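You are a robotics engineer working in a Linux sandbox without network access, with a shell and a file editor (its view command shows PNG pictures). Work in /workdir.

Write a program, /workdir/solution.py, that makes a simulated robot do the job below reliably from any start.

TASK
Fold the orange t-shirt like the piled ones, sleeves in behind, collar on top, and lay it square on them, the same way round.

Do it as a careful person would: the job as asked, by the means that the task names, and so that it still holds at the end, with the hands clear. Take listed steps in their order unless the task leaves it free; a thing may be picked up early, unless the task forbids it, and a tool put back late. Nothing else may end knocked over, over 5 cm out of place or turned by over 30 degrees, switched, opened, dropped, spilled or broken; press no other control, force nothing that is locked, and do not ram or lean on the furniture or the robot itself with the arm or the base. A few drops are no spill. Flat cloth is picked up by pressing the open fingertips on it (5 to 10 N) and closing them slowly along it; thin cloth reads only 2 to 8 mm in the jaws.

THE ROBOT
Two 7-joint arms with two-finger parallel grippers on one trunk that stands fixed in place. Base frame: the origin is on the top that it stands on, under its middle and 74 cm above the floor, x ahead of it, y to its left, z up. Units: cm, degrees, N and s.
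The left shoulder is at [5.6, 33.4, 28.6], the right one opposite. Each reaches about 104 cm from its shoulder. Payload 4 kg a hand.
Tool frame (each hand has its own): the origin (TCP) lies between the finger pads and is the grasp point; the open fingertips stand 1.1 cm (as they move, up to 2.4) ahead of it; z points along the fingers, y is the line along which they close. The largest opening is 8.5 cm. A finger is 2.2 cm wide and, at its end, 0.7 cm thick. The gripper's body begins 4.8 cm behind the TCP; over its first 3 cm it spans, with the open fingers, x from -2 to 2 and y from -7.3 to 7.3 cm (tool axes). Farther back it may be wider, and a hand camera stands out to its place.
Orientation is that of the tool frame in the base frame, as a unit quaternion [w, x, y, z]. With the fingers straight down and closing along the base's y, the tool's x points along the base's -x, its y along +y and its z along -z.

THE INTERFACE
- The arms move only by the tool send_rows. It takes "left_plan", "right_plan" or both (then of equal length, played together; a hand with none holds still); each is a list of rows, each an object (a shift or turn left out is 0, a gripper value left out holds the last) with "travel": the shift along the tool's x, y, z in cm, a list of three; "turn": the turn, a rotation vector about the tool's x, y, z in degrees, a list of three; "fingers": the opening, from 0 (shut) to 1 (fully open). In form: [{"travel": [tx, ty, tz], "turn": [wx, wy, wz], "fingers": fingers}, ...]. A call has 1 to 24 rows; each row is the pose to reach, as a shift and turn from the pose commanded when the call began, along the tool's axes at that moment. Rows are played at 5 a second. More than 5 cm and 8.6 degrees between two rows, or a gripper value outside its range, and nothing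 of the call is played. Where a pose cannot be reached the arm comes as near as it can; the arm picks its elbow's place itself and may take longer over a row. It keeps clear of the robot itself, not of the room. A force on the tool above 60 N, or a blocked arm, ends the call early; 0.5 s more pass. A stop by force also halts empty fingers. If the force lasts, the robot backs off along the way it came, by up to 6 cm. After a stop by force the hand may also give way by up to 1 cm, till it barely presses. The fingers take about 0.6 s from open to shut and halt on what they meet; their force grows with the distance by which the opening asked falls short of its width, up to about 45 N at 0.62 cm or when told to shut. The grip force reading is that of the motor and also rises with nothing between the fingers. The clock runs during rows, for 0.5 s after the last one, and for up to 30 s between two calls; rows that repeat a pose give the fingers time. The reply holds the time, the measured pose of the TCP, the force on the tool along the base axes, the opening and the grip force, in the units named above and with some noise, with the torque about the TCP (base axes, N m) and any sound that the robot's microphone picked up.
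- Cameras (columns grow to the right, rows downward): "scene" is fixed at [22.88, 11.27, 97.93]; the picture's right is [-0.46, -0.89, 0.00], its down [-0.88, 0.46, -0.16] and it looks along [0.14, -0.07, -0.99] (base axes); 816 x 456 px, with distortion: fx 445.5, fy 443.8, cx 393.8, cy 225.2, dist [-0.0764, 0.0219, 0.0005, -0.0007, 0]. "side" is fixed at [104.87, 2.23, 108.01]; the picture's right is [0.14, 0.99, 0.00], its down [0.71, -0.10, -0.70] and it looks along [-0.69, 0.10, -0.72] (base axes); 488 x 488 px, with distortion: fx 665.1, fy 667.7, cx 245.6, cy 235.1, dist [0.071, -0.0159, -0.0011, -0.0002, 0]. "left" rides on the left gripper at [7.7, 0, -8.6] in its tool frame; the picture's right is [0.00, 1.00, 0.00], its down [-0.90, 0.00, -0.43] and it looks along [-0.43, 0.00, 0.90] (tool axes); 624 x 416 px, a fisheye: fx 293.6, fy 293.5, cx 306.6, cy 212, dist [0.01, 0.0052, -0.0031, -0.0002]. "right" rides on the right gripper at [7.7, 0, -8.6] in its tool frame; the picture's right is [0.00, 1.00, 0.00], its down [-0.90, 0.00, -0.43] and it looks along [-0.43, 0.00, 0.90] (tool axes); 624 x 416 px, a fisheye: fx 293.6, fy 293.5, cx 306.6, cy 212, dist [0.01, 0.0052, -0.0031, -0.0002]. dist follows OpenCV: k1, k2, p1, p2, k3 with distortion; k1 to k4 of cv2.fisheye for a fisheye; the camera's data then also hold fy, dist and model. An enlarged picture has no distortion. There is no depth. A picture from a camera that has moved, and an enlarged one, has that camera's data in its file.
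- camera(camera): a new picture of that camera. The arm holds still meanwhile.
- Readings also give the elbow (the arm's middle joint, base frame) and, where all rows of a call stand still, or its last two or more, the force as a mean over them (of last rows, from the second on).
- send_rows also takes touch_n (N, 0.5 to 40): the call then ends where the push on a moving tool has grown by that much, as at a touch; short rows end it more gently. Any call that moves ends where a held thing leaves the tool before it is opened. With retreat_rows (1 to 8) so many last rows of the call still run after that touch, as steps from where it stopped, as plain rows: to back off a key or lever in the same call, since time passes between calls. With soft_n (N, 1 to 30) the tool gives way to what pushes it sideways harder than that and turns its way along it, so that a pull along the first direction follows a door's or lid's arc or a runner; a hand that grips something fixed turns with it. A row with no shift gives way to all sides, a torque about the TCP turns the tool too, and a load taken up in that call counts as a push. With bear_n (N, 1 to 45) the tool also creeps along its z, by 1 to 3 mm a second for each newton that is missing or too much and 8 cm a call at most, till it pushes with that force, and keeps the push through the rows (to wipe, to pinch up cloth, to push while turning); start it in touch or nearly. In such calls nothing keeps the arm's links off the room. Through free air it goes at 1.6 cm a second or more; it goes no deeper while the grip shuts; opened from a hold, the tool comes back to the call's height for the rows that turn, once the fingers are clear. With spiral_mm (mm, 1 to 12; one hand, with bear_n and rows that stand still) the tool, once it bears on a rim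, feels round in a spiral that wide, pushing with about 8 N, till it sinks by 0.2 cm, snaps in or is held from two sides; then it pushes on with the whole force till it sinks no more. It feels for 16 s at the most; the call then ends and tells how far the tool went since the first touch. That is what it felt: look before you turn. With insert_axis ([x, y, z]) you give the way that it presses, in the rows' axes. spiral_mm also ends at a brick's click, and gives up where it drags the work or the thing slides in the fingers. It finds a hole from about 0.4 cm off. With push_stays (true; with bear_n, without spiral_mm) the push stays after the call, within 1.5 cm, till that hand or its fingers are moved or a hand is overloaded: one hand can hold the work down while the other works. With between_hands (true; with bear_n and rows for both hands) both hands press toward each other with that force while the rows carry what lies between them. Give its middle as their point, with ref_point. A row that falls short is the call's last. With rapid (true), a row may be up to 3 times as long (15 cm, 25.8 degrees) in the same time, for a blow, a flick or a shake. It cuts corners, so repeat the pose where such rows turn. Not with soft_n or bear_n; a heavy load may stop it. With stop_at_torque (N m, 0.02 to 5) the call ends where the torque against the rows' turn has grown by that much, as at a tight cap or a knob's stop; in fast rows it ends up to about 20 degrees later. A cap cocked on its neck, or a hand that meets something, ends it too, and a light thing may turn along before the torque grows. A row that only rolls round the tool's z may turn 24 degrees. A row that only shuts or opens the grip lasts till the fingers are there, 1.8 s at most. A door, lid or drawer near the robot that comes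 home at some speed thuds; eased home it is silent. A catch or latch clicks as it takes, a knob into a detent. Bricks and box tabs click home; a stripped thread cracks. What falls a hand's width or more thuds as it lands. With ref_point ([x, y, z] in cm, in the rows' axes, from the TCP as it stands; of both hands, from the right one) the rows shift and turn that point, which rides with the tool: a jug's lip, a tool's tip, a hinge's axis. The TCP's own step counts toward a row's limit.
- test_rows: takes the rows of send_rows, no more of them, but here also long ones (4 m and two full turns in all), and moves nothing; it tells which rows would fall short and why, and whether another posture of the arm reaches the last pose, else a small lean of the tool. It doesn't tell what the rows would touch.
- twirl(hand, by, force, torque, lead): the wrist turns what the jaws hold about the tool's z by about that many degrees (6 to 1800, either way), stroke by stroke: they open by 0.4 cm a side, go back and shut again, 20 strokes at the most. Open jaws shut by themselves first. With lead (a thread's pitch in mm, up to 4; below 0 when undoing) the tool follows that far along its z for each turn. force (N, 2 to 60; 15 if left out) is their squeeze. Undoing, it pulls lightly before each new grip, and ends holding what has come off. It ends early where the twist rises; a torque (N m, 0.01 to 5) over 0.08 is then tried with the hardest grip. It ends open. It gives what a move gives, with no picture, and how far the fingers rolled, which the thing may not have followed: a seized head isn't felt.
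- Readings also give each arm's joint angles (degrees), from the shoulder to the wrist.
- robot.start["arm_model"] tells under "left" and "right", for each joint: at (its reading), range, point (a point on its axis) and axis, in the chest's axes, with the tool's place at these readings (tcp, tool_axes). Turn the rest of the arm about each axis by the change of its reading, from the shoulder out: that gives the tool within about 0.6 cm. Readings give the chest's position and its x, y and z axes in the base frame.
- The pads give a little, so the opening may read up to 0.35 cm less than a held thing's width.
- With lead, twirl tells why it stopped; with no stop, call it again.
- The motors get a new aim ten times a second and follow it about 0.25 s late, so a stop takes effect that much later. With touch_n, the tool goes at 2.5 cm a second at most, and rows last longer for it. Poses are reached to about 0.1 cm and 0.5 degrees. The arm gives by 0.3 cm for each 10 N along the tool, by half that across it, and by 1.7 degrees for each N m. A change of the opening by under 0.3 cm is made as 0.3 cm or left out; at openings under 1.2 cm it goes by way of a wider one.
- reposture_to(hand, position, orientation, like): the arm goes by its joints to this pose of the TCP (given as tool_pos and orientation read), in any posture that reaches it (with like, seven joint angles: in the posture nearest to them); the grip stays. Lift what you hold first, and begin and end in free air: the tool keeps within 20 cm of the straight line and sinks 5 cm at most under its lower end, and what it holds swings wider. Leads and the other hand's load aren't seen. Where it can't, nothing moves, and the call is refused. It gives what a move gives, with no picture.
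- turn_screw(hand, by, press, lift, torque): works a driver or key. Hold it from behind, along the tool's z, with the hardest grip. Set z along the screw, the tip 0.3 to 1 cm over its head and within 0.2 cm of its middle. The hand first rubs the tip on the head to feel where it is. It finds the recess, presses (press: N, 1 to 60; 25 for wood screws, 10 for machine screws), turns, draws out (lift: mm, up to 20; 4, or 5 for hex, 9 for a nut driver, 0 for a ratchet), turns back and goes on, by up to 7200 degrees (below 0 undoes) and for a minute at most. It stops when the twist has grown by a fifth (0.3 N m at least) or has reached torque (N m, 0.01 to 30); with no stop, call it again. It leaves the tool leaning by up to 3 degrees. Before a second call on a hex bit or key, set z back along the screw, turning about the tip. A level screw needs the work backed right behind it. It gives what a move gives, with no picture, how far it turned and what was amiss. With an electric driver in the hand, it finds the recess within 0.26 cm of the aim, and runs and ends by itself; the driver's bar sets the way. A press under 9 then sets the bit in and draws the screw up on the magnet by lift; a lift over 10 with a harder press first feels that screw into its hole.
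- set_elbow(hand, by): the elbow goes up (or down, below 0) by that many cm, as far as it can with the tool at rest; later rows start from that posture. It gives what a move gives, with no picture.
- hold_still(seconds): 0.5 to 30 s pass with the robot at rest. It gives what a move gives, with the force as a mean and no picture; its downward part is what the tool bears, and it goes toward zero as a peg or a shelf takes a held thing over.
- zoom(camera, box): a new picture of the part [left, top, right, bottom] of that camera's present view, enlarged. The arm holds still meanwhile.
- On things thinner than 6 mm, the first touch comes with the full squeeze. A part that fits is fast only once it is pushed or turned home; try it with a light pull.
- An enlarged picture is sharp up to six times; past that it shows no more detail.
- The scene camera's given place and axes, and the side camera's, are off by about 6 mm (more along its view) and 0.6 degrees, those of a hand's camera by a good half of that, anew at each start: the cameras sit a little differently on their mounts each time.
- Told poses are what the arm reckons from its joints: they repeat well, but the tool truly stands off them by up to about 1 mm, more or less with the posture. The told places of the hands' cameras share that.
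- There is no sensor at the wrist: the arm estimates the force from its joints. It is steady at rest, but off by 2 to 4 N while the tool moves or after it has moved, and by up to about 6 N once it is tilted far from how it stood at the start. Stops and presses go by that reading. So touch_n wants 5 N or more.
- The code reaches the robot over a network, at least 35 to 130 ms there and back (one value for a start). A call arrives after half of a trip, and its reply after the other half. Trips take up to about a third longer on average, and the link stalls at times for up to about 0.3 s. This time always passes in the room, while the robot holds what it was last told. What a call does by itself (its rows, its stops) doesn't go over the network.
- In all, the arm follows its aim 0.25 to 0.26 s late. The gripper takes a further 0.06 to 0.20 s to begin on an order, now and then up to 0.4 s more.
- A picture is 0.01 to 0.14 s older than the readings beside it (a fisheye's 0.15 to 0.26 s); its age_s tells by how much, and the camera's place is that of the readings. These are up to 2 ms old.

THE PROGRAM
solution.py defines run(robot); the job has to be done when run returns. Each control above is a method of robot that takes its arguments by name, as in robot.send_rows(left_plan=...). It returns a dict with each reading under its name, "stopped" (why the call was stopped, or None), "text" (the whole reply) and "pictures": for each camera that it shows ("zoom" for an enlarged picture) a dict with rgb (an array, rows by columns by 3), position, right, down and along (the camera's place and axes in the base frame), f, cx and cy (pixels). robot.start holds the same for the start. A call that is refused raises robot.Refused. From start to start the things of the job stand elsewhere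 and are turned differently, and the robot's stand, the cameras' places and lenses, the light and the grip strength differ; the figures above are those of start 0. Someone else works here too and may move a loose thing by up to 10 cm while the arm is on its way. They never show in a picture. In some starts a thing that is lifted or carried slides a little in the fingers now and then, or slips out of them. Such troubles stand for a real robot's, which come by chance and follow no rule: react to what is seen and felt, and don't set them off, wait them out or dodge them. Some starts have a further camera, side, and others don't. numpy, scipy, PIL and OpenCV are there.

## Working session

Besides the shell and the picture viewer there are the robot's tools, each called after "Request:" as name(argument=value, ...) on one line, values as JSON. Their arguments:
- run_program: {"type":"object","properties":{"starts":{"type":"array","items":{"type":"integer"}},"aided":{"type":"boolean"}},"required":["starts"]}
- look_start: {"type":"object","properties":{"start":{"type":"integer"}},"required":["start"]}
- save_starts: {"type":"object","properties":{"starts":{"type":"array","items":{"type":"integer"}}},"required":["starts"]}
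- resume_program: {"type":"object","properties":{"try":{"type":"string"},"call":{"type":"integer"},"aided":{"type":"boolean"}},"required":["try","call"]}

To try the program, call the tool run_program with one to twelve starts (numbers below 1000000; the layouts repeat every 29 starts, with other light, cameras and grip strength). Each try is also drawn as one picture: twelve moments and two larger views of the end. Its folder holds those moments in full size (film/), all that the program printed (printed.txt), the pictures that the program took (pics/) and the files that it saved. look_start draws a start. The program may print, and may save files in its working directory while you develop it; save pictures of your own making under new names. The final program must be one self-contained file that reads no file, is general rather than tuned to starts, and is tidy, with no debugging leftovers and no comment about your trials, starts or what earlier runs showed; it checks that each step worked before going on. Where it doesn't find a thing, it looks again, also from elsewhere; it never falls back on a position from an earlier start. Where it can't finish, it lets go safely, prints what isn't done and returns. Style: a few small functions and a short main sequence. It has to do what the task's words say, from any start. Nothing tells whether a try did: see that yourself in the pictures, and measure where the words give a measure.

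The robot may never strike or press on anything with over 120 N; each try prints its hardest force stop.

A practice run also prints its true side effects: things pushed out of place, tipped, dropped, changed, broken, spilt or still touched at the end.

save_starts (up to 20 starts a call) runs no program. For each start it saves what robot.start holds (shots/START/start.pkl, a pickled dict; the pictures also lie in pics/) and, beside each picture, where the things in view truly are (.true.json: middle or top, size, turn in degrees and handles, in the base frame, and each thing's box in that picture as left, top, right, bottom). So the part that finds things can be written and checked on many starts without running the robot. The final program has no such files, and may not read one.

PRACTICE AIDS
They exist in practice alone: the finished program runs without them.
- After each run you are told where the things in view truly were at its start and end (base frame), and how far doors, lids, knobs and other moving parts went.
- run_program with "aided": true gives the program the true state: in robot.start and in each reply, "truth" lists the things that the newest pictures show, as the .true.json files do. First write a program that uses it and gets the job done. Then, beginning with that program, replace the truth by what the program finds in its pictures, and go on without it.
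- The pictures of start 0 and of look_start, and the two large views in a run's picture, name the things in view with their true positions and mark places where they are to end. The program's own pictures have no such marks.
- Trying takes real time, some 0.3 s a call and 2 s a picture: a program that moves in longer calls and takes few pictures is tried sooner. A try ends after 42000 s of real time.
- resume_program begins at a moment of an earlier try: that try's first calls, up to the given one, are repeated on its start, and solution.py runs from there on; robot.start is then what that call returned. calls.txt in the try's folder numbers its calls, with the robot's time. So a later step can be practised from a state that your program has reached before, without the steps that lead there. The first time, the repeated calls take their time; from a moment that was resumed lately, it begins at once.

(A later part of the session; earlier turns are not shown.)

```bash
cd /workdir && cat src/b_see.py
```

```text
# ---------------------------------------------------------------- seeing

CELL = 0.25
MAP_CORNER = -20 - 90j
MAP = MAP_CORNER + CELL * (np.arange(480)[:, None] + 1j * np.arange(720))


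def lookup(layer, places):
    """The values of a map layer at these places."""
    cells = np.rint(xy(np.asarray(places) - MAP_CORNER) / CELL).astype(int)
    return layer[np.clip(cells[..., 0], 0, MAP.shape[0] - 1), np.clip(cells[..., 1], 0, MAP.shape[1] - 1)]


def disc(radius):
    size = 2 * round(radius / CELL) + 1
    return cv2.getStructuringElement(cv2.MORPH_ELLIPSE, (size, size))


def morph(mask, operation, radius):
    return cv2.morphologyEx(mask.astype(np.uint8), operation, disc(radius)) > 0


def depth_in(mask):
    """How far each cell lies inside the mask, in cm; below 0 outside."""
    inside, outside = (cv2.distanceTransform(m.astype(np.uint8), cv2.DIST_L2, 5) for m in (mask, ~mask))
    return CELL * np.clip(inside - outside - np.where(mask, 0.5, -0.5), -400, 400)


def largest(mask):
    labels, count = ndimage.label(mask)
    return labels == 1 + np.argmax(np.bincount(labels.ravel())[1:]) if count else mask


def area(mask):
    return mask.sum() * CELL ** 2


def outline(mask):
    """The points round a mask, anticlockwise."""
    ring = max(cv2.findContours(mask.astype(np.uint8), cv2.RETR_EXTERNAL, cv2.CHAIN_APPROX_NONE)[0], key=len)
    return trace(MAP[ring[:, 0, 1], ring[:, 0, 0]], CELL)


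def from_above(picture, height):
    """A hand camera's picture redrawn on the map, for things at that height; black where unseen."""
    rays = np.dstack([MAP.real, MAP.imag, np.full(MAP.shape, height)]) - picture["position"]
    right, down, along = (rays @ np.asarray(picture[axis]) for axis in ("right", "down", "along"))
    off_axis = np.hypot(right, down) + 1e-9
    angle = np.arctan2(off_axis, along)
    scale = angle * np.polyval([*picture["dist"][3::-1], 1], angle ** 2) / off_axis
    columns = np.where(angle < 1.05, right * scale * picture["f"] + picture["cx"], -9)
    rows = down * scale * picture["fy"] + picture["cy"]
    return cv2.remap(picture["rgb"], columns.astype(np.float32), rows.astype(np.float32), cv2.INTER_LINEAR)


def tints(image, blur):
    """Redness, yellowness and brightness of each cell."""
    smooth = cv2.GaussianBlur(image.astype(np.float32), (0, 0), blur / CELL)
    red, green, blue = np.log(smooth + 6).transpose(2, 0, 1)
    return red - green, green - blue, smooth.max(2)


View = namedtuple("View", "shirt printed blue seen")


def read_view(picture, height=0.4):
    """Masks of the orange shirt, its yellow print, the blue pile and all that the picture shows."""
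    image = from_above(picture, height)
    redness, yellowness, brightness = tints(image, 0.2)
    seen = morph(brightness > 28, cv2.MORPH_OPEN, 0.5)
    bare = seen & (np.abs(redness - 0.2) < 0.3)
    bare_red, bare_yellow = (np.median(tint[bare]) if bare.any() else 0.2 for tint in (redness, yellowness))
    orange = seen & (redness > bare_red + 0.26)
    if area(orange) > 50:
        orange &= redness > (bare_red + np.percentile(redness[orange], 30)) / 2 - 0.03
    printed = morph(seen & ~orange & (yellowness > bare_yellow + 0.45), cv2.MORPH_OPEN, 0.5)
    printed &= morph(orange, cv2.MORPH_DILATE, 3)
    shirt = morph(morph(orange | printed, cv2.MORPH_CLOSE, 0.5), cv2.MORPH_OPEN, 0.5)
    shirt = ndimage.binary_fill_holes(largest(shirt))
    blue = largest(morph(seen & (redness + yellowness < bare_red + bare_yellow - 0.65), cv2.MORPH_OPEN, 0.5))
    return View(shirt, printed & shirt, ndimage.binary_fill_holes(blue), seen)


def grain_of(image):
    """The run of the stripes at each cell, as a doubled angle; long where they are all parallel."""
    shade = np.log(image[..., 1].astype(np.float32) + 6)
    slope_x, slope_y = np.gradient(cv2.GaussianBlur(shade, (0, 0), 1) - cv2.GaussianBlur(shade, (0, 0), 4))
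    return ndimage.gaussian_filter(unit((slope_x + 1j * slope_y) ** 2), 1.5 / CELL)


def woodiness(picture):
    """How much each cell looks like the top before the robot (-2 to 2, 0 if unknown), and its grain."""
    image, view = from_above(picture, 0), read_view(picture)
    redness, yellowness, brightness = tints(image, 0.7)
    cloth = morph(view.shirt | view.blue, cv2.MORPH_DILATE, 4)
    known = morph(view.seen & (brightness > 55), cv2.MORPH_ERODE, 2.5) & ~cloth
    sample = known & (np.abs(MAP - 20) < 25)
    hue, grain = yellowness - 1.7 * redness, grain_of(image)
    run = unit((grain * np.abs(grain) ** 6)[sample].sum())
    score = np.clip((hue - np.percentile(hue[sample], 60)) / 0.03 + 1.2, -1, 1)
    score += np.clip(((grain / run).real - 0.45) / 0.25, -1, 1)
    return np.where(cloth, 1, score * known), run


def find_table(pictures):
    """The bare table top: the rectangle that holds the most wood, less what stands on it."""
    scores, runs = zip(*map(woodiness, pictures))
    wood, places = ((np.sum(scores, 0) - 0.3) * (MAP.real > 10))[::2, ::2].ravel(), MAP[::2, ::2].ravel()
    best = -np.inf
    for across in np.sqrt(unit(sum(runs))) * heading(np.arange(-2, 2.1)):
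        ways = across * 1j ** np.arange(4)
        reach = (places / ways[:, None]).real
        least = (FOOTINGS / ways[:, None]).real.max(1) + 4
        edges = least + 20
        for side in [*range(4)] * 2:
            within = np.delete(reach < edges[:, None], side, 0).all(0) & (reach[side] > least[side])
            gain = np.cumsum(np.bincount((2 * (reach[side, within] - least[side])).astype(int), wood[within], 1))
            edges[side] = least[side] + (1 + np.argmax(gain)) / 2
        total = wood[(reach < edges[:, None]).all(0)].sum()
        if total > best:
            best, top = total, ((MAP / ways[:, None, None]).real < edges[:, None, None]).all(0)
    foreign = ndimage.gaussian_filter(np.max(scores, 0), 2 / CELL) < 0.2
    foreign = morph(foreign & top & (MAP.real > 20), cv2.MORPH_OPEN, 4)
    return top, morph(foreign, cv2.MORPH_DILATE, 4)


Box = namedtuple("Box", "frame length width")
PILE_TOP = 4.2


def find_pile(view):
    """The top shirt of the pile, its frame pointing to the collar, and whether it is in full view."""
    middle, size, angle = cv2.minAreaRect(xy(outline(view.blue)).astype(np.float32))
    width, length = sorted(size)
    frame = Frame(complex(*middle), heading(angle + 90 * (size[1] > size[0])))
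    local = frame.local(MAP[view.blue])
    central = local.real[np.abs(local.imag) < 2]
    if central.max() + central.min() > 0:
        frame = Frame(frame.origin, -frame.ahead)
    hidden = morph(view.blue, cv2.MORPH_DILATE, 1.5) & view.shirt
    return Box(frame, length, width), area(view.blue) > 0.85 * length * width and area(hidden) < 9


# The flat shirt from the middle between its neck points: toward the collar + i * across.
NECK, SHOULDER, CUFF, ARMPIT, HEM = 5.35j, -4.2 + 14j, -12.7 + 24.3j, -17.4 + 15.3j, -41.5 + 15.3j
NECKLINE = [np.conj(NECK), -1.4 - 2.6j, -1.7, -1.4 + 2.6j, NECK]
UPPER_EDGE = [[-2 - 9.5j, *NECKLINE, SHOULDER, CUFF, -18.6 + 20.3j, ARMPIT]]
YOKE = [[-2.7 - 11j, *NECKLINE, -2.7 + 11j]]
SKIRT = [[HEM + 17, HEM, np.conj(HEM), np.conj(HEM) + 17]]


def mirrored(edges):
    return [np.conj(edge[::-1]) for edge in edges]


def frames_round(frame, shift, turn, shifts=5, turns=5):
    steps = np.linspace(-shift, shift, shifts)
    x, y, angle = (grid.reshape(-1, 1) for grid in np.meshgrid(steps, steps, np.linspace(-turn, turn, turns)))
    return Frame(frame.origin + x + 1j * y, frame.ahead * heading(angle))


def match(mask, edges, near=None, hidden=None):
    """The least misfit in cm of these anticlockwise edges on the mask's outline, and the frame in which they lie so.

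    Where a map layer tells that cloth may be hidden, a miss counts for little.
    """
    lines = [trace(edge, 1.0) for edge in edges]
    inward = np.concatenate([1j * unit(np.gradient(line)) for line in lines])
    points, depth = np.concatenate(lines), depth_in(mask)
    pivot = points.mean()
    probes, wanted = np.r_[points + 0.6 * inward, points - 0.6 * inward] - pivot, np.repeat([0.6, -0.6], len(points))
    worst = np.full(MAP.shape, 2.5) if hidden is None else np.where(hidden & (depth > -7), 0.8, 2.5)

    def best(frames, every=1):
        places = frames.world(probes[::every])
        misses = np.minimum(np.abs(lookup(depth, places) - wanted[::every]), lookup(worst, places))
        errors = np.sqrt((misses ** 2).mean(1))
        return [(errors[k], Frame(frames.origin[k, 0], frames.ahead[k, 0])) for k in np.argsort(errors)[:12]]

    if near:
        seeds = best(frames_round(Frame(near.world(pivot), near.ahead), 12, 24, 25, 13), 2)[:1]
    else:
        spots = MAP[::5, ::5][depth[::5, ::5] > -3]
        origins, angles = (grid.reshape(-1, 1) for grid in np.meshgrid(spots, np.arange(0, 360, 8)))
        seeds = best(Frame(origins, heading(angles)), 3)
    for shift, turn in ((1, 4), (0.3, 1.2)):
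        seeds = [best(frames_round(frame, shift, turn))[0] for _, frame in seeds]
    error, frame = cheapest(seeds)
    return error, Frame(frame.world(-pivot), frame.ahead)


def likeliest_match(mask, edges, guess, hidden=None):
    """Like match, but a fit near the guess goes before a slightly better one elsewhere."""
    near, anywhere = (match(mask, edges, frame, hidden) for frame in (guess, None))
    return near if near[0] < anywhere[0] + 0.25 else anywhere


def corner_at(mask, tip):
    """A frame at a place on the mask's outline that points out of the mask."""
    return Frame(tip, unit(tip - MAP[mask & (np.abs(MAP - tip) < 5)].mean()))


def box_round(mask, ahead):
    """The tightest box round a mask that points roughly that way."""
    directions = ahead * heading(np.arange(-20, 20.1, 0.5))
    local = xy(outline(mask) / directions[:, None])
    low, high = np.percentile(local, [2, 98], axis=1)
    k = np.argmin((high - low).prod(1))
    return Box(Frame(complex(*(high + low)[k] / 2) * directions[k], directions[k]), *(high - low)[k])
```

```bash
cd /workdir && cat src/c_arm.py
```

```text
# ---------------------------------------------------------------- arms

HANDS = ("left", "right")
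BASE = {"left": 6 + 33j, "right": 6 - 33j}
FOOTINGS = np.array([0, *BASE.values()])
SHOULDER_HEIGHT, UPPER_ARM, FOREARM = 28.6, 42.1, 31.4
TIP, WRIST = 2.4, 33.4  # from the shut fingertips back to the TCP, and to the wrist
HAND_BALLS = np.array([[0, 0, -2, 2], [0, 2.6, -7, 2.8], [0, -2.6, -7, 2.8], [0, 0, -12.5, 4.3], [0, 0, -19, 4.6],
                       [0, 0, -26, 4.6], [0, 0, -WRIST, 5.2], [7.7, 0, -12, 2.7], [5.5, 2.5, -18.5, 3],
                       [5.5, -2.5, -18.5, 3]])
FIXED_BALLS = np.array([[0, 0, 3, 6], [2, 0, 10, 5], [-13, 0, 70, 12]] + [[-z / 4, 0, z, 3] for z in range(18, 60, 7)]
                       + [[base.real, base.imag, z, 5] for base in BASE.values() for z in (4, 12, 20, 28)])
LOW, HOVER, FARTHEST = 9, 12, 68  # heights of the fingertips, and how far ahead any part of an arm may go
LINK_RADII = [5.4, 6.5, 8, 5.2, 6, 7.5, 9]  # wider toward the elbow, which the arm places by itself
LEANS = np.r_[0, (np.array([[10], [22], [35], [50], [68]]) * heading(np.arange(0, 360, 30))).ravel()]


def make_pose(place, height, yaw, lean=0):
    return np.stack(np.broadcast_arrays(np.real(place), np.imag(place), height, yaw, np.real(lean), np.imag(lean)), -1)


def place_of(pose):
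    return pose[..., 0] + 1j * pose[..., 1]


def raised(pose, by):
    return pose + make_pose(0, by, 0)


def turned(poses):
    """The tool's rotations at these poses."""
    _, _, _, yaw, lean_x, lean_y = np.reshape(poses, (-1, 6)).T
    upright = Rotation.from_euler("xz", np.c_[np.full_like(yaw, 180), yaw], degrees=True)
    return Rotation.from_rotvec(np.c_[lean_y, -lean_x, 0 * yaw], degrees=True) * upright


def dot(a, b):
    return (a * b).sum(-1, keepdims=True)


def normed(vectors):
    return vectors / np.sqrt(dot(vectors, vectors) + 1e-9)


def gaps(balls, others):
    """The least gap between each set of balls and each other set."""
    a, b = balls.reshape(-1, 4), others.reshape(-1, 4)
    squares = dot(a[:, :3], a[:, :3]) + dot(b[:, :3], b[:, :3]).T - 2 * a[:, :3] @ b[:, :3].T
    gap = np.sqrt(over(squares)) - a[:, 3:] - b[:, 3]
    return gap.reshape(*balls.shape[:2], *others.shape[:2]).min((1, 3))


def posture(hand, poses):
    """How awkward these poses are for the arm with its elbow up, and balls that cover the arm."""
    poses = np.reshape(poses, (-1, 6))
    axes = turned(poses).as_matrix()
    centres = poses[:, None, :3] + HAND_BALLS[:, :3] @ axes.transpose(0, 2, 1)
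    shoulder, wrist = np.r_[xy(BASE[hand]), SHOULDER_HEIGHT], centres[:, 6]
    span, line = np.linalg.norm(wrist - shoulder, axis=1, keepdims=True), normed(wrist - shoulder)
    along = (UPPER_ARM ** 2 - FOREARM ** 2 + span ** 2) / (2 * span)
    upward = normed([0, 0, 1] - line * line[:, 2:])
    elbow = shoulder + along * line + np.sqrt(over(UPPER_ARM ** 2 - along ** 2)) * upward
    forearm, fingers = normed(wrist - elbow), axes[..., 2]
    hinge, outward = normed(np.cross(fingers, forearm)), place_of(wrist) - BASE[hand]
    bend = np.degrees(np.arccos(np.clip(dot(forearm, fingers)[:, 0], -1, 1)))
    roll = np.degrees(np.arccos(np.clip(dot(hinge, axes[..., 1])[:, 0], -1, 1)))
    roll = np.maximum(roll, np.abs(poses[:, 3] - bearing(outward)))
    links = np.stack([start + share * (elbow - start) for start in (wrist, shoulder + 0 * wrist)
                      for share in (0.25, 0.5, 0.75)] + [elbow], 1)
    balls = np.concatenate([np.dstack([centres, 0 * centres[..., 0] + HAND_BALLS[:, 3]]),
                            np.dstack([links, 0 * links[..., 0] + LINK_RADII])], 1)
    room = np.minimum(gaps(balls[:, :12], FIXED_BALLS[None])[:, 0], (balls[:, 1:, 2] - balls[:, 1:, 3]).min(1))
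    behind, ahead = ((BASE[hand] - place_of(elbow)) / unit(outward)).real, (balls[..., 0] + balls[..., 3]).max(1)
    excess = [29.5 - span[:, 0], span[:, 0] - 68, (bend - 102) / 3, (25 - bend) / 4, (roll - 130) / 9,
              (behind - 3) / 3, (20 - np.abs(outward)) / 3, 1.5 * (2.5 - room), ahead - FARTHEST]
    return (over(np.array(excess)) ** 2).sum(0), balls


class Course:
    """A hand's way with the leans it could take at each pose.

    For a pinch both fingertips stay level. With a roll, the hand keeps that lean along the pinched ridge.
    """

    def __init__(self, hand, way, surcharge=0, roll=None):
        low, ridge = way[:, 2:3] < LOW, heading(way[:, 3:4])
        self.leans = np.tile(LEANS, (len(way), 1)) if roll is None else ridge * (roll + 1j * np.linspace(-48, 48, 9))
        if low[0]:
            self.leans[0] = ridge[0] * (np.linspace(-42, 42, len(LEANS)) if roll is None else roll)
        self.hand, self.poses = hand, way[:, None] + make_pose(0, 0, 0, self.leans)
        strain, balls = posture(hand, self.poses)
        self.costs = strain.reshape(self.leans.shape) + np.abs(self.leans) ** 2 / np.where(low, 900, 2400)
        self.costs += surcharge / len(way)
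        if low[0]:
            self.costs[0] += posture(hand, raised(self.poses[0], HOVER))[0]
        self.balls = balls.reshape(*self.leans.shape, -1, 4)
        self.least = self.costs.min(1).sum()


def fit_pair(first, second, limit=np.inf):
    """The leans with which two courses stay in reach and clear of each other: the cost and the ways."""
    total, chosen = 0, []
    for k in range(len(first.poses)):
        costs = [course.costs[k].copy() for course in (first, second)]
        for cost, course, last in zip(costs, (first, second), chosen[-1] if chosen else ()):
            cost += np.abs(course.leans[k] - course.leans[k - 1, last]) ** 2 / 900
        for spread in (0, 6):
            a, b = (np.flatnonzero(cost <= cost.min() + spread) for cost in costs)
            clash = over(5 - gaps(first.balls[k, a], second.balls[k, b])) ** 2
            if not clash.any():
                break
        both = costs[0][a, None] + costs[1][b] + clash
        i, j = np.unravel_index(both.argmin(), both.shape)
        total += both[i, j]
        chosen.append((a[i], b[j]))
        if total > limit:
            return np.inf, None
    steps = np.arange(len(chosen))
    return total, {course.hand: course.poses[steps, pick] for course, pick in zip((first, second), zip(*chosen))}


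def best_pair(pairs):
    best = np.inf, None
    for first, second in sorted(pairs, key=lambda pair: pair[0].least + pair[1].least):
        if first.least + second.least < best[0]:
            best = cheapest([best, fit_pair(first, second, best[0])])
    return best


def pinch_courses(hand, way, twists, rolls):
    """The courses of a hand for a way that begins with a pinch: either way round, and a little twisted."""
    for flip, twist, roll in itertools.product((0, 180), twists, rolls):
        course = way + make_pose(0, 0, flip + twist)
        off = course[:, 3] - bearing(place_of(course) - BASE[hand])
        course[:, 3] -= 360 * round((off.min() + off.max()) / 720)
        yield Course(hand, course, abs(twist) / 18, roll)


def rest_pose(hand):
    outward = heading(10 * np.sign(BASE[hand].imag))
    return make_pose(BASE[hand] + 27 * outward, 44, bearing(outward))


def plan_ways(ways, twists=(0, -25, 25), rolls=(None,)):
    """Fit yaws and leans to the hands' ways: the cost, and each hand's poses. A hand with no way rests."""
    stops = len(next(iter(ways.values())))
    ways = {hand: ways.get(hand, np.tile(rest_pose(hand), (stops, 1))) for hand in HANDS}
    courses = [pinch_courses(hand, way, twists, rolls) if way[0, 2] < LOW else [Course(hand, way)]
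               for hand, way in ways.items()]
    return best_pair(itertools.product(*courses))


def is_safe(ways):
    """Tell that both arms can follow these ways and stay apart."""
    (left_strain, left), (right_strain, right) = (posture(hand, ways[hand]) for hand in HANDS)
    return max(left_strain.max(), right_strain.max()) < 20 and gaps(left, right).diagonal().min() > 0


def reach_cost(hand, places):
    """A quick guess at how awkward it is to work at these places."""
    distance = np.abs(places - BASE[hand])
    excess = [(30 - distance) / 9, (20 - distance) / 3, (distance - 63) / 10, (distance - 86) / 2,
              (19 - np.abs(places)) / 3, (12 - np.real(places)) / 4]
    return (over(np.array(excess)) ** 2).sum(0)


def pair_cost(left, right):
    """A quick guess at how awkward it is to have the hands at these places together."""
    apart = []
    for sign, hand, own, other in ((-1, "left", left, right), (1, "right", right, left)):
        seen = (other - BASE[hand]) * np.conj(unit(own - BASE[hand]))
        apart.append(np.where(seen.real < np.abs(own - BASE[hand]), sign * seen.imag, np.abs(own - other)))
    return reach_cost("left", left) + reach_cost("right", right) + (over(15 - np.minimum(*apart)) / 5) ** 2


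class Rig:
    """The robot, moved by poses of the fingertips."""

    def __init__(self, robot):
        self.robot, self.state = robot, dict(robot.start)
        self.yaw, self.holding, self.misses = dict.fromkeys(HANDS, 0), set(), 0

    def call(self, control, **arguments):
        reply = getattr(self.robot, control)(**arguments)
        self.state.update(reply)
        return reply

    def time(self):
        return self.state["time_s"]

    def picture(self, hand):
        return self.call("camera", camera=hand)["pictures"][hand]

    def tool(self, hand):
        position, orientation = self.state[hand + "_tool_pos"], self.state[hand + "_orientation"]
        return np.array(position), Rotation.from_quat(np.roll(orientation, -1))

    def pose(self, hand):
        position, rotation = self.tool(hand)
        fingers = rotation.apply([0, 0, 1])
        lean = unit(place_of(fingers)) * np.degrees(np.arccos(np.clip(-fingers[2], -1, 1)))
        yaw = -bearing(place_of((turned(make_pose(0, 0, 0, lean))[0].inv() * rotation).apply([1, 0, 0])))
        tip = position + TIP * fingers
        return make_pose(place_of(tip), tip[2], self.yaw[hand] + wrap(yaw - self.yaw[hand]), lean)

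    def holds(self, hand, least=0.12):
        return least < self.state[hand + "_grip_width"] < 2.4

    def settle(self, hand, pose):
        """Go to a pose by the joints, with the elbow up and the wrist bent the usual way."""
        rotation, swivel = turned(pose)[0], float(-np.sign(BASE[hand].imag) * bearing(place_of(pose) - BASE[hand]))
        self.call("reposture_to", hand=hand, position=(pose[:3] - rotation.apply([0, 0, TIP])).tolist(),
                  orientation=np.roll(rotation.as_quat(), 1).tolist(), like=[swivel, 15, 0, 90, 0, 75, 0])
        self.yaw[hand] = pose[3]

    def unwind(self, limit=55):
        """Settle an arm whose elbow has swung out further than that or whose wrist has flipped."""
        for hand in HANDS:
            joints = self.state[hand + "_joint angles"]
            if abs(joints[2]) > limit or joints[5] < 0:
                with contextlib.suppress(self.robot.Refused):
                    self.settle(hand, self.pose(hand))

    def rows(self, hand, poses, openings):
        position, rotation = self.tool(hand)
        goals = turned(poses)
        travels = rotation.inv().apply(poses[:, :3] - goals.apply([0, 0, TIP]) - position)
        turns = (rotation.inv() * goals).as_rotvec(degrees=True)
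        return [{"travel": travel.tolist(), "turn": turn.tolist(),
                 **({} if np.isnan(cm) or hand in self.holding else {"fingers": cm / 8.5})}
                for travel, turn, cm in zip(travels, turns, openings)]

    def move(self, ways, openings=np.nan, step=4.4, **options):
        """Lead the hands through their poses together, free ones with these openings (cm); tell if they got there."""
        ways = {hand: np.vstack([self.pose(hand), way]) for hand, way in ways.items()}
        legs = np.abs(np.diff(list(ways.values()), axis=1))
        length, swing = np.linalg.norm(legs[..., :3], axis=2), np.linalg.norm(legs[..., 4:], axis=2) + legs[..., 3]
        counts = np.ceil(np.maximum(length / step, swing / 8.2).max(0) + 1e-6).astype(int)
        times = np.concatenate([k + np.arange(1, count + 1) / count for k, count in enumerate(counts)])
        openings = np.repeat(np.broadcast_to(openings, counts.shape), counts).astype(float)
        for part in np.array_split(np.arange(len(times)), np.ceil(len(times) / 24)):
            poses = {hand: np.array([np.interp(times[part], np.arange(len(way)), column) for column in way.T]).T
                     for hand, way in ways.items()}
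            plans = {hand + "_plan": self.rows(hand, poses[hand], openings[part]) for hand in ways}
            stopped = self.call("send_rows", **plans, **options)["stopped"]
            self.yaw.update({hand: poses[hand][:, 3].mean() for hand in ways})
            self.yaw.update({hand: self.pose(hand)[3] for hand in ways})
            if stopped or any(np.linalg.norm(self.pose(hand)[:3] - poses[hand][-1, :3]) > 1.5 for hand in ways):
                return False
        return True

    def glide(self, ways, openings=np.nan):
        """Like move, with the hands leaning further where reach or the other hand asks for it."""
        stops = len(next(iter(ways.values())))
        _, fitted = fit_pair(*(Course(hand, ways.get(hand, np.tile(self.pose(hand), (stops, 1)))) for hand in HANDS))
        return self.move({hand: fitted[hand] for hand in ways}, openings)

    def travel(self, goals, openings=np.nan):
        """Bring hands to new poses through free air, together or one after the other."""
        shares = np.linspace(0, 1, 7)[:, None]
        ways = {hand: self.pose(hand) + shares * (goals.get(hand, self.pose(hand)) - self.pose(hand)) for hand in HANDS}
        for hand in goals:
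            ways[hand][1:-1, 2] = np.maximum(ways[hand][1:-1, 2], HOVER)
        together, early, late = np.arange(1, 7), np.minimum(np.arange(1, 13), 6), over(np.arange(-5, 7))
        timings = [(together, together)] + [(early, late), (late, early)] * (len(goals) == 2)
        _, fitted = best_pair([[Course(hand, ways[hand][timing], len(timing) / 6)
                                for hand, timing in zip(HANDS, pair)] for pair in timings])
        if not self.move({hand: np.vstack([fitted[hand][:-1], goals[hand]]) for hand in goals}, openings):
            raise Setback("a hand did not get to its place")
```

```bash
cd /workdir && sed -n 1,340p src/d_job.py
```

```text
# ---------------------------------------------------------------- places

FOLD, TAPER = 8.6, 0.4  # a side is lifted that far from the middle: a little less at the collar, more at the hem
STRIP = 9.4  # how far from the middle that fold ends up
COLLAR_END, WAIST, HEM_END = -3.9, -22.8, -39.5  # where along its length the shirt is pinched for folding
HANGING = 4  # the stop of a route at which the cloth hangs ready to be laid
ELBOW_ROOM = 25  # how far a hand keeps from its arm's base on the way there

# Points all over the flat shirt, and over the shirt as it is trailed by one hand and laid down by two.
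BODY = np.r_[NECK, -NECK, -2 + 10j, -2 - 10j,
             np.add.outer(np.linspace(SHOULDER.real, HEM.real, 6), np.linspace(-1j, 1j, 4) * HEM.imag).flat]
SLEEVES = np.array([-7 + 18j, -14 + 21j, -7 - 18j, -14 - 21j])
TRAILED = np.add.outer([-8j, 0, 8j], [-12, -22, -32, -41, -48]).ravel()
OPENED = np.r_[trace([22j, -14 + 20j, -29 + 14j, -31, -30 - 15j, -21 - 17j, -22j], 7),
               np.add.outer([-2, -15], [-9j, 0, 9j]).flat]


class Scene:
    """The table and the pile as last seen, and the sites at which the shirt could be folded."""

    def __init__(self, pictures):
        top, self.foreign = find_table(pictures)
        self.edge, self.pile, self.pile_seen_whole, self.folding = depth_in(top), None, False, None
        self.clear = self.clearance()

    def clearance(self):
        taken = self.foreign | (np.abs(MAP[..., None] - FOOTINGS) < 6).any(2)
        return -depth_in(taken | self.on_pile(MAP))

    def on_pile(self, places, margin=0.5):
        if not self.pile:
            return np.zeros(np.shape(places), bool)
        return (np.abs(xy(self.pile.frame.local(places))) < np.array(self.pile[1:]) / 2 + margin).all(-1)

    def place_pile(self, pile):
        moved = not self.pile or abs(pile.frame.origin - self.pile.frame.origin) > 2
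        self.pile = pile
        self.clear = self.clearance()
        if moved:
            self.folding = folding_sites(self)

    def note_pile(self, picture):
        """Take the pile's place from a picture; tell if it shows that, or shows the pile where it was."""
        view = read_view(picture, PILE_TOP - 1.2)
        if area(view.blue) < 200:
            return False
        pile, whole = find_pile(view)
        if whole or not self.pile_seen_whole:
            self.place_pile(pile)
            self.pile_seen_whole = whole
        return whole or self.pile_seen_whole and self.on_pile(MAP[view.blue], 1.2).mean() > 0.95

    def sites(self):
        """All the frames worth trying on the table, in a column."""
        spots = MAP[::10, ::10][(self.edge[::10, ::10] > 0) & (self.clear[::10, ::10] > 0)]
        spots = spots[(spots.real > 8) & (np.abs(spots) < 70)]
        return Frame(*(grid.reshape(-1, 1) for grid in np.meshgrid(spots, heading(np.arange(0, 360, 10)))))

    def brink(self, places, margin):
        """How badly each row of places lacks that margin to the table's edge."""
        return ((over(margin - lookup(self.edge, places)) / 3) ** 2).sum(-1)

    def crowding(self, places, overhang=1.0):
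        """How badly cloth at each row of places would hang over the edge or lie against something."""
        return overhang * self.brink(places, 1) + ((over(2.5 - lookup(self.clear, places)) / 2) ** 2).sum(-1)

    def aloof(self, places):
        """How far each row of places is from the best site for folding."""
        sites, costs = self.folding
        return ((np.abs(places - sites.world(WAIST)[np.argmin(costs)]) / 11) ** 2).sum(-1)

    def straying(self, places, height):
        """How badly a hand at these places would leave the free part of the table."""
        off = over(4 - lookup(self.edge, places))
        if np.ndim(height) or height >= LOW:
            return (np.minimum(off, over(np.abs(places) - 55)) / 2) ** 2
        clear = lookup(self.clear, places)
        return ((off + over(5 - clear) + 3 * over(3.5 - clear) + over(np.abs(places) - 58) / 2) / 2) ** 2

    def effort(self, left, right, height=0):
        """How awkward it is to have the hands at each row of places."""
        return (pair_cost(left, right) + self.straying(left, height) + self.straying(right, height)).sum(-1)


def promising(sites, costs, apart=9):
    """The sites with their costs, cheapest first, leaving out those much like an earlier one."""
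    while np.isfinite(costs).any():
        k = np.argmin(costs)
        site = Frame(sites.origin[k, 0], sites.ahead[k, 0])
        yield costs[k], site
        alike = (np.abs(sites.origin - site.origin) < apart) & (np.abs(sites.ahead - site.ahead) < apart / 22)
        costs = np.where(alike[:, 0], np.inf, costs)


def choose_site(sites, costs, planner, tries=4):
    """The best of a few promising sites once the ways there are planned: the cost, the site and the ways."""
    results = []
    for guess, site in itertools.islice(promising(sites, costs), tries):
        if results and guess + 1.5 > cheapest(results)[0]:
            break
        cost, ways = planner(site)
        results.append((guess + cost, site, ways))
    return cheapest(results)


def laying_stops(length, drag, spare=3):
    """Distances along a site and heights by which hanging cloth of that length is laid down on it."""
    shares = np.array([0.96, 0.72, 0.48, 0.24])
    along = np.r_[-length - drag - 2, -(length + drag) * shares, -2, 0]
    return along, np.r_[length + spare, length * shares + 0.5, 3.5, 1]


def route(hold, toward, site, stops, turn):
    """Places, angles and heights from a hold, up over the cloth that lies toward that side, to the stops at a site."""
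    along, heights = stops
    peeled, shares = hold.origin + toward * heights[0] / 4, np.array([0, 1 / 3, 2 / 3])
    places = np.r_[hold.origin, peeled + shares * (site.world(along[0]) - peeled), site.world(along)]
    angles = bearing(hold.ahead) + turn * np.r_[0, shares, np.ones(len(along))]
    return places, angles, np.r_[0, 0.7 * heights[0], heights[0] + 2.5, heights[0] + 2.5, heights]


def solo_ways(hold, site, stops, twist):
    """The two ways for one hand to carry cloth by a hold, turning it either way round."""
    turn = wrap(bearing(site.ahead / hold.ahead) + twist)
    routes = [route(hold, -hold.ahead, site, stops, turn + more) for more in (0, -360 * np.sign(turn))]
    return [make_pose(places, heights, angles) for places, angles, heights in routes]


def pair_ways(hold, toward, site, stops, left, widening=1):
    """Ways for two hands that carry cloth by the places left and -left of a hold, without crossing."""
    start, end = (wrap(bearing(frame.ahead * left / 1j)) for frame in (hold, site))
    places, angles, heights = route(hold, toward, site, stops, end - start)
    offsets = left * np.where(np.arange(len(places)) > HANGING, widening, 1) * heading(angles)
    for base, offset in zip(BASE.values(), (offsets, -offsets)):
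        from_base = (places + offset - base)[1:HANGING]
        places[1:HANGING] += over(ELBOW_ROOM - np.abs(from_base)) * unit(from_base)
    return {hand: make_pose(places + offset, heights, angles + 90) for hand, offset in zip(HANDS, (offsets, -offsets))}


def carrying_cost(scene, sites, stops, left):
    along, heights = (values[[0, 2, 3, 4]] for values in stops)
    return (0.7 * scene.effort(sites.world(along + left), sites.world(along - left), heights)
            + scene.effort(sites.world(left), sites.world(-left)))


def tucking_cost(scene, sites):
    """How awkward it would be to tuck in the sides of a shirt that lies at these sites."""
    collars, hems = (sites.world(end + FOLD * np.array([1j, -1j])) for end in (COLLAR_END, HEM_END))
    return np.minimum(scene.effort(collars, hems), scene.effort(hems, collars))


def lying_cost(scene, sites):
    return scene.crowding(sites.world(BODY)) + scene.crowding(sites.world(SLEEVES), 0.2)


def folding_cost(scene, site):
    """How awkward it would be to fold a shirt that lies at a site, and to pile it."""
    piling, _ = plan_piling(scene.pile.frame, Frame(site.world(WAIST), site.ahead), STRIP - WAIST_INSET)
    return piling + tucking_cost(scene, site)


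def folding_sites(scene):
    """A column of good sites to fold the shirt at, and their costs."""
    sites, left = scene.sites(), 7j * np.sign(scene.pile.frame.ahead.real)
    guesses = tucking_cost(scene, sites) + lying_cost(scene, sites)
    guesses += scene.effort(sites.world(WAIST + left), sites.world(WAIST - left))
    shortlist = [site for _, site in itertools.islice(promising(sites, guesses, 5), 80)]
    sites = Frame(*np.transpose(shortlist)[..., None])
    return sites, lying_cost(scene, sites) + [folding_cost(scene, site) for site in shortlist]


# ---------------------------------------------------------------- looking

SURVEY = (43 + 26j, 43 - 26j)


def look_pose(hand, place, height=46):
    outward = unit(place - BASE[hand])
    distance = np.clip(abs(place - BASE[hand]), 20, 60)
    lean = np.clip(distance - 27, 0, 12)
    return make_pose(BASE[hand] + (distance + 7 - lean) * outward, height, bearing(outward), lean * outward)


def look_at(rig, place):
    """A picture of a place from the nearer hand, with the other one out of the way."""
    hand, other = sorted(HANDS, key=lambda hand: abs(place - BASE[hand]))
    rig.travel({hand: look_pose(hand, place), other: rest_pose(other)}, 8.5)
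    rig.unwind(33)
    return rig.picture(hand)


def survey(rig):
    """Raise both hands and take stock of the table: the scene, and roughly where the shirt lies."""
    for hand, place in zip(HANDS, SURVEY):
        rig.settle(hand, look_pose(hand, place, 48))
    pictures = [rig.picture(hand) for hand in HANDS]
    views, scene = [read_view(picture) for picture in pictures], Scene(pictures)
    shirt, blue = max((view.shirt for view in views), key=area), max((view.blue for view in views), key=area)
    look_for_pile(rig, scene, MAP[blue].mean() if blue.any() else 30)
    if not scene.pile:
        raise Impasse("the pile is nowhere to be seen")
    return scene, Frame(21 + (MAP[shirt].mean() if shirt.any() else 30), 1)


def look_for_pile(rig, scene, guess):
    """Look at the pile from one place after another; tell if its place is then certain."""
    return any(scene.note_pile(look_at(rig, place)) for place in (guess, guess + 8j, guess - 8j, *SURVEY))


def look_for_shirt(rig, guess, height=0.4):
    """A view of the whole shirt, looked for at a guess first."""
    for place in (guess, *SURVEY, 25, 20 + 55j, 20 - 55j) * 2:
        for looks_left in (2, 1, 0):
            view = read_view(look_at(rig, place), height)
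            if area(view.shirt) < 100:
                break
            middle, cut_off = MAP[view.shirt].mean(), area(morph(view.shirt, cv2.MORPH_DILATE, 1) & ~view.seen)
            if not looks_left or cut_off < 4 or cut_off < 15 and abs(middle - place) < 6:
                return view
            place = middle
    raise Impasse("the shirt is nowhere to be seen")


def check_unmoved(rig, hand, shirt, place, height):
    view = read_view(rig.picture(hand), height)
    near = view.seen & (np.abs(MAP - place) < 7)
    if area(near & (view.shirt != shirt)) > 0.25 * area(near):
        raise Setback("the shirt has been moved")


# ---------------------------------------------------------------- handling

Pinch = namedtuple("Pinch", "gape press")  # the opening and the force with which the fingers are set on the cloth
LIGHT, DEEP = Pinch(3, 6), Pinch(6, 10)  # for the top layer, and for the one below it as well
RUB = 0.34 * np.array([1, -0.5, 0.5, -0.5, 0.5])


def pinch(rig, scene, ways, shirt, outward=0, kind=LIGHT):
    """Take hold where the low ways begin; after each miss, more firmly and further into the cloth.

    If it is told which way is outward, the finger on the inner side stays put, so the cloth does too.
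    """
    grips = {hand: way[0] for hand, way in ways.items() if way[0, 2] < LOW}
    extra, shifts, landings = min(rig.misses, 3), {}, {}
    kind = Pinch(min(kind.gape + extra, DEEP.gape), min(kind.press + extra, DEEP.press))
    for hand, grip in grips.items():
        axis, floor = heading(grip[3] + 90), PILE_TOP * scene.on_pile(place_of(grip), 1)
        further_in = extra * unit(MAP[shirt].mean() - place_of(grip))
        height = floor + 1.1 * np.sin(np.radians(np.hypot(*grip[4:])))
        shifts[hand] = make_pose(axis * (outward / axis).real * LIGHT.gape / 2, 0, 0)
        landings[hand] = grip + shifts[hand] + make_pose(further_in, height, 0)
    hovering = {hand: raised(landings[hand], HOVER) if hand in grips else way[0] for hand, way in ways.items()}
    rig.travel(hovering, kind.gape)
    rig.unwind()
    for hand, grip in grips.items():
        check_unmoved(rig, hand, shirt, place_of(grip), landings[hand][2] + 0.4)
    rig.move({hand: [raised(pose, 2)] for hand, pose in landings.items()})
    press_and_close(rig, landings, shifts, kind)
    rig.holding.update(grips)
    rig.misses = 0 if all(rig.holds(hand, 0.175) for hand in grips) else rig.misses + 1
    if rig.misses:
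        raise Setback("the fingers caught too little cloth")


def press_and_close(rig, landings, shifts, kind):
    """Set the open fingertips on the cloth and close them slowly along it, rubbing a little."""
    for hand, pose in landings.items():
        rig.move({hand: [raised(pose, -pose[2] - 1)]}, touch_n=kind.press)
    shares = np.array([0.2, 0.4, 0.6, 0.85, 0.85])[:, None]
    ways = {hand: rig.pose(hand) - shares * shifts[hand] + make_pose(RUB * heading(pose[3]), 0, 0)
            for hand, pose in landings.items()}
    rig.move(ways, np.r_[np.linspace(kind.gape, 1.3, 4)[1:], 0, 0])


def check_held(rig):
    if not all(map(rig.holds, rig.holding)):
        raise Setback("the shirt has slipped from the fingers")


def carry(rig, ways, first=1, last=None, step=4.4):
    """Lead the hands through that part of their ways with the cloth held; if held up, settle the arms and go on."""
    for _ in range(2):
        rest = {hand: way[first:last] for hand, way in ways.items()}
        arrived = rig.move(rest, step=step)
        check_held(rig)
        if arrived:
            return
        rig.unwind(15)
        first += np.argmin(sum(np.linalg.norm((rest[hand] - rig.pose(hand))[:, :3], axis=1) for hand in rest))
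    raise Setback("a hand was held up")


def hang(rig, ways):
    carry(rig, ways, 1, HANGING + 1)
    rig.unwind(60)


def let_go(rig, onward=0, opening=2.5):
    """Open the hands, stroke the pinched edge flat along that way, and lift them."""
    poses = {hand: rig.pose(hand) for hand in rig.holding}
    rig.holding.clear()
    stroke = make_pose(np.array([0, 0.5, 1, 1]) * onward, [0, 0.2, 0.8, HOVER], 0)
    rig.glide({hand: pose + stroke for hand, pose in poses.items()}, opening)


def put_down(rig, scene):
    """Lower cloth that still hangs in the air, by one hand, on the freest part of the table."""
    carriers = [hand for hand in HANDS if hand in rig.holding and rig.holds(hand) and rig.pose(hand)[2] > 18]
    for hand in carriers[:1]:
        costs = (over(15 - np.minimum(scene.edge - 3, scene.clear)) + reach_cost(hand, MAP)
                 + scene.aloof(MAP[..., None]))
        free = MAP.flat[np.argmin(costs)]
        _, ways = plan_ways({hand: make_pose(free, [50, 30, LOW], bearing(free - BASE[hand]))})
        rig.glide({each: make_pose(place_of(rig.pose(each)), [45], rig.pose(each)[3]) for each in rig.holding})
        rig.holding = {hand}
        rig.travel({each: way[0] for each, way in ways.items()}, 2.5)
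        carry(rig, ways)


@contextlib.contextmanager
def recovering(rig, scene):
    """Try something; after a setback, say so and get the hands free."""
    try:
        yield
    except (Setback, rig.robot.Refused) as setback:
        print("Setback:", setback)
        with contextlib.suppress(Setback, rig.robot.Refused):
            put_down(rig, scene)
        if rig.holding:
            let_go(rig)


# ---------------------------------------------------------------- spreading

NEAR_INSET, FAR_INSET = 2, 5  # how far inside its ends the trailed shirt is held
TWISTS = (50, -40, 140)  # how far the hanging shirt is turned before it is trailed, round by round
Grip = namedtuple("Grip", "along across inset")  # where two hands hold the flat shirt, and how far inside its edge
BY_HEM, BY_SHOULDERS, BY_NECK = Grip(-39.2, 13.3, 3), Grip(-6.7, 12.5, 3), Grip(-2.7, 5.8, 2.5)
```

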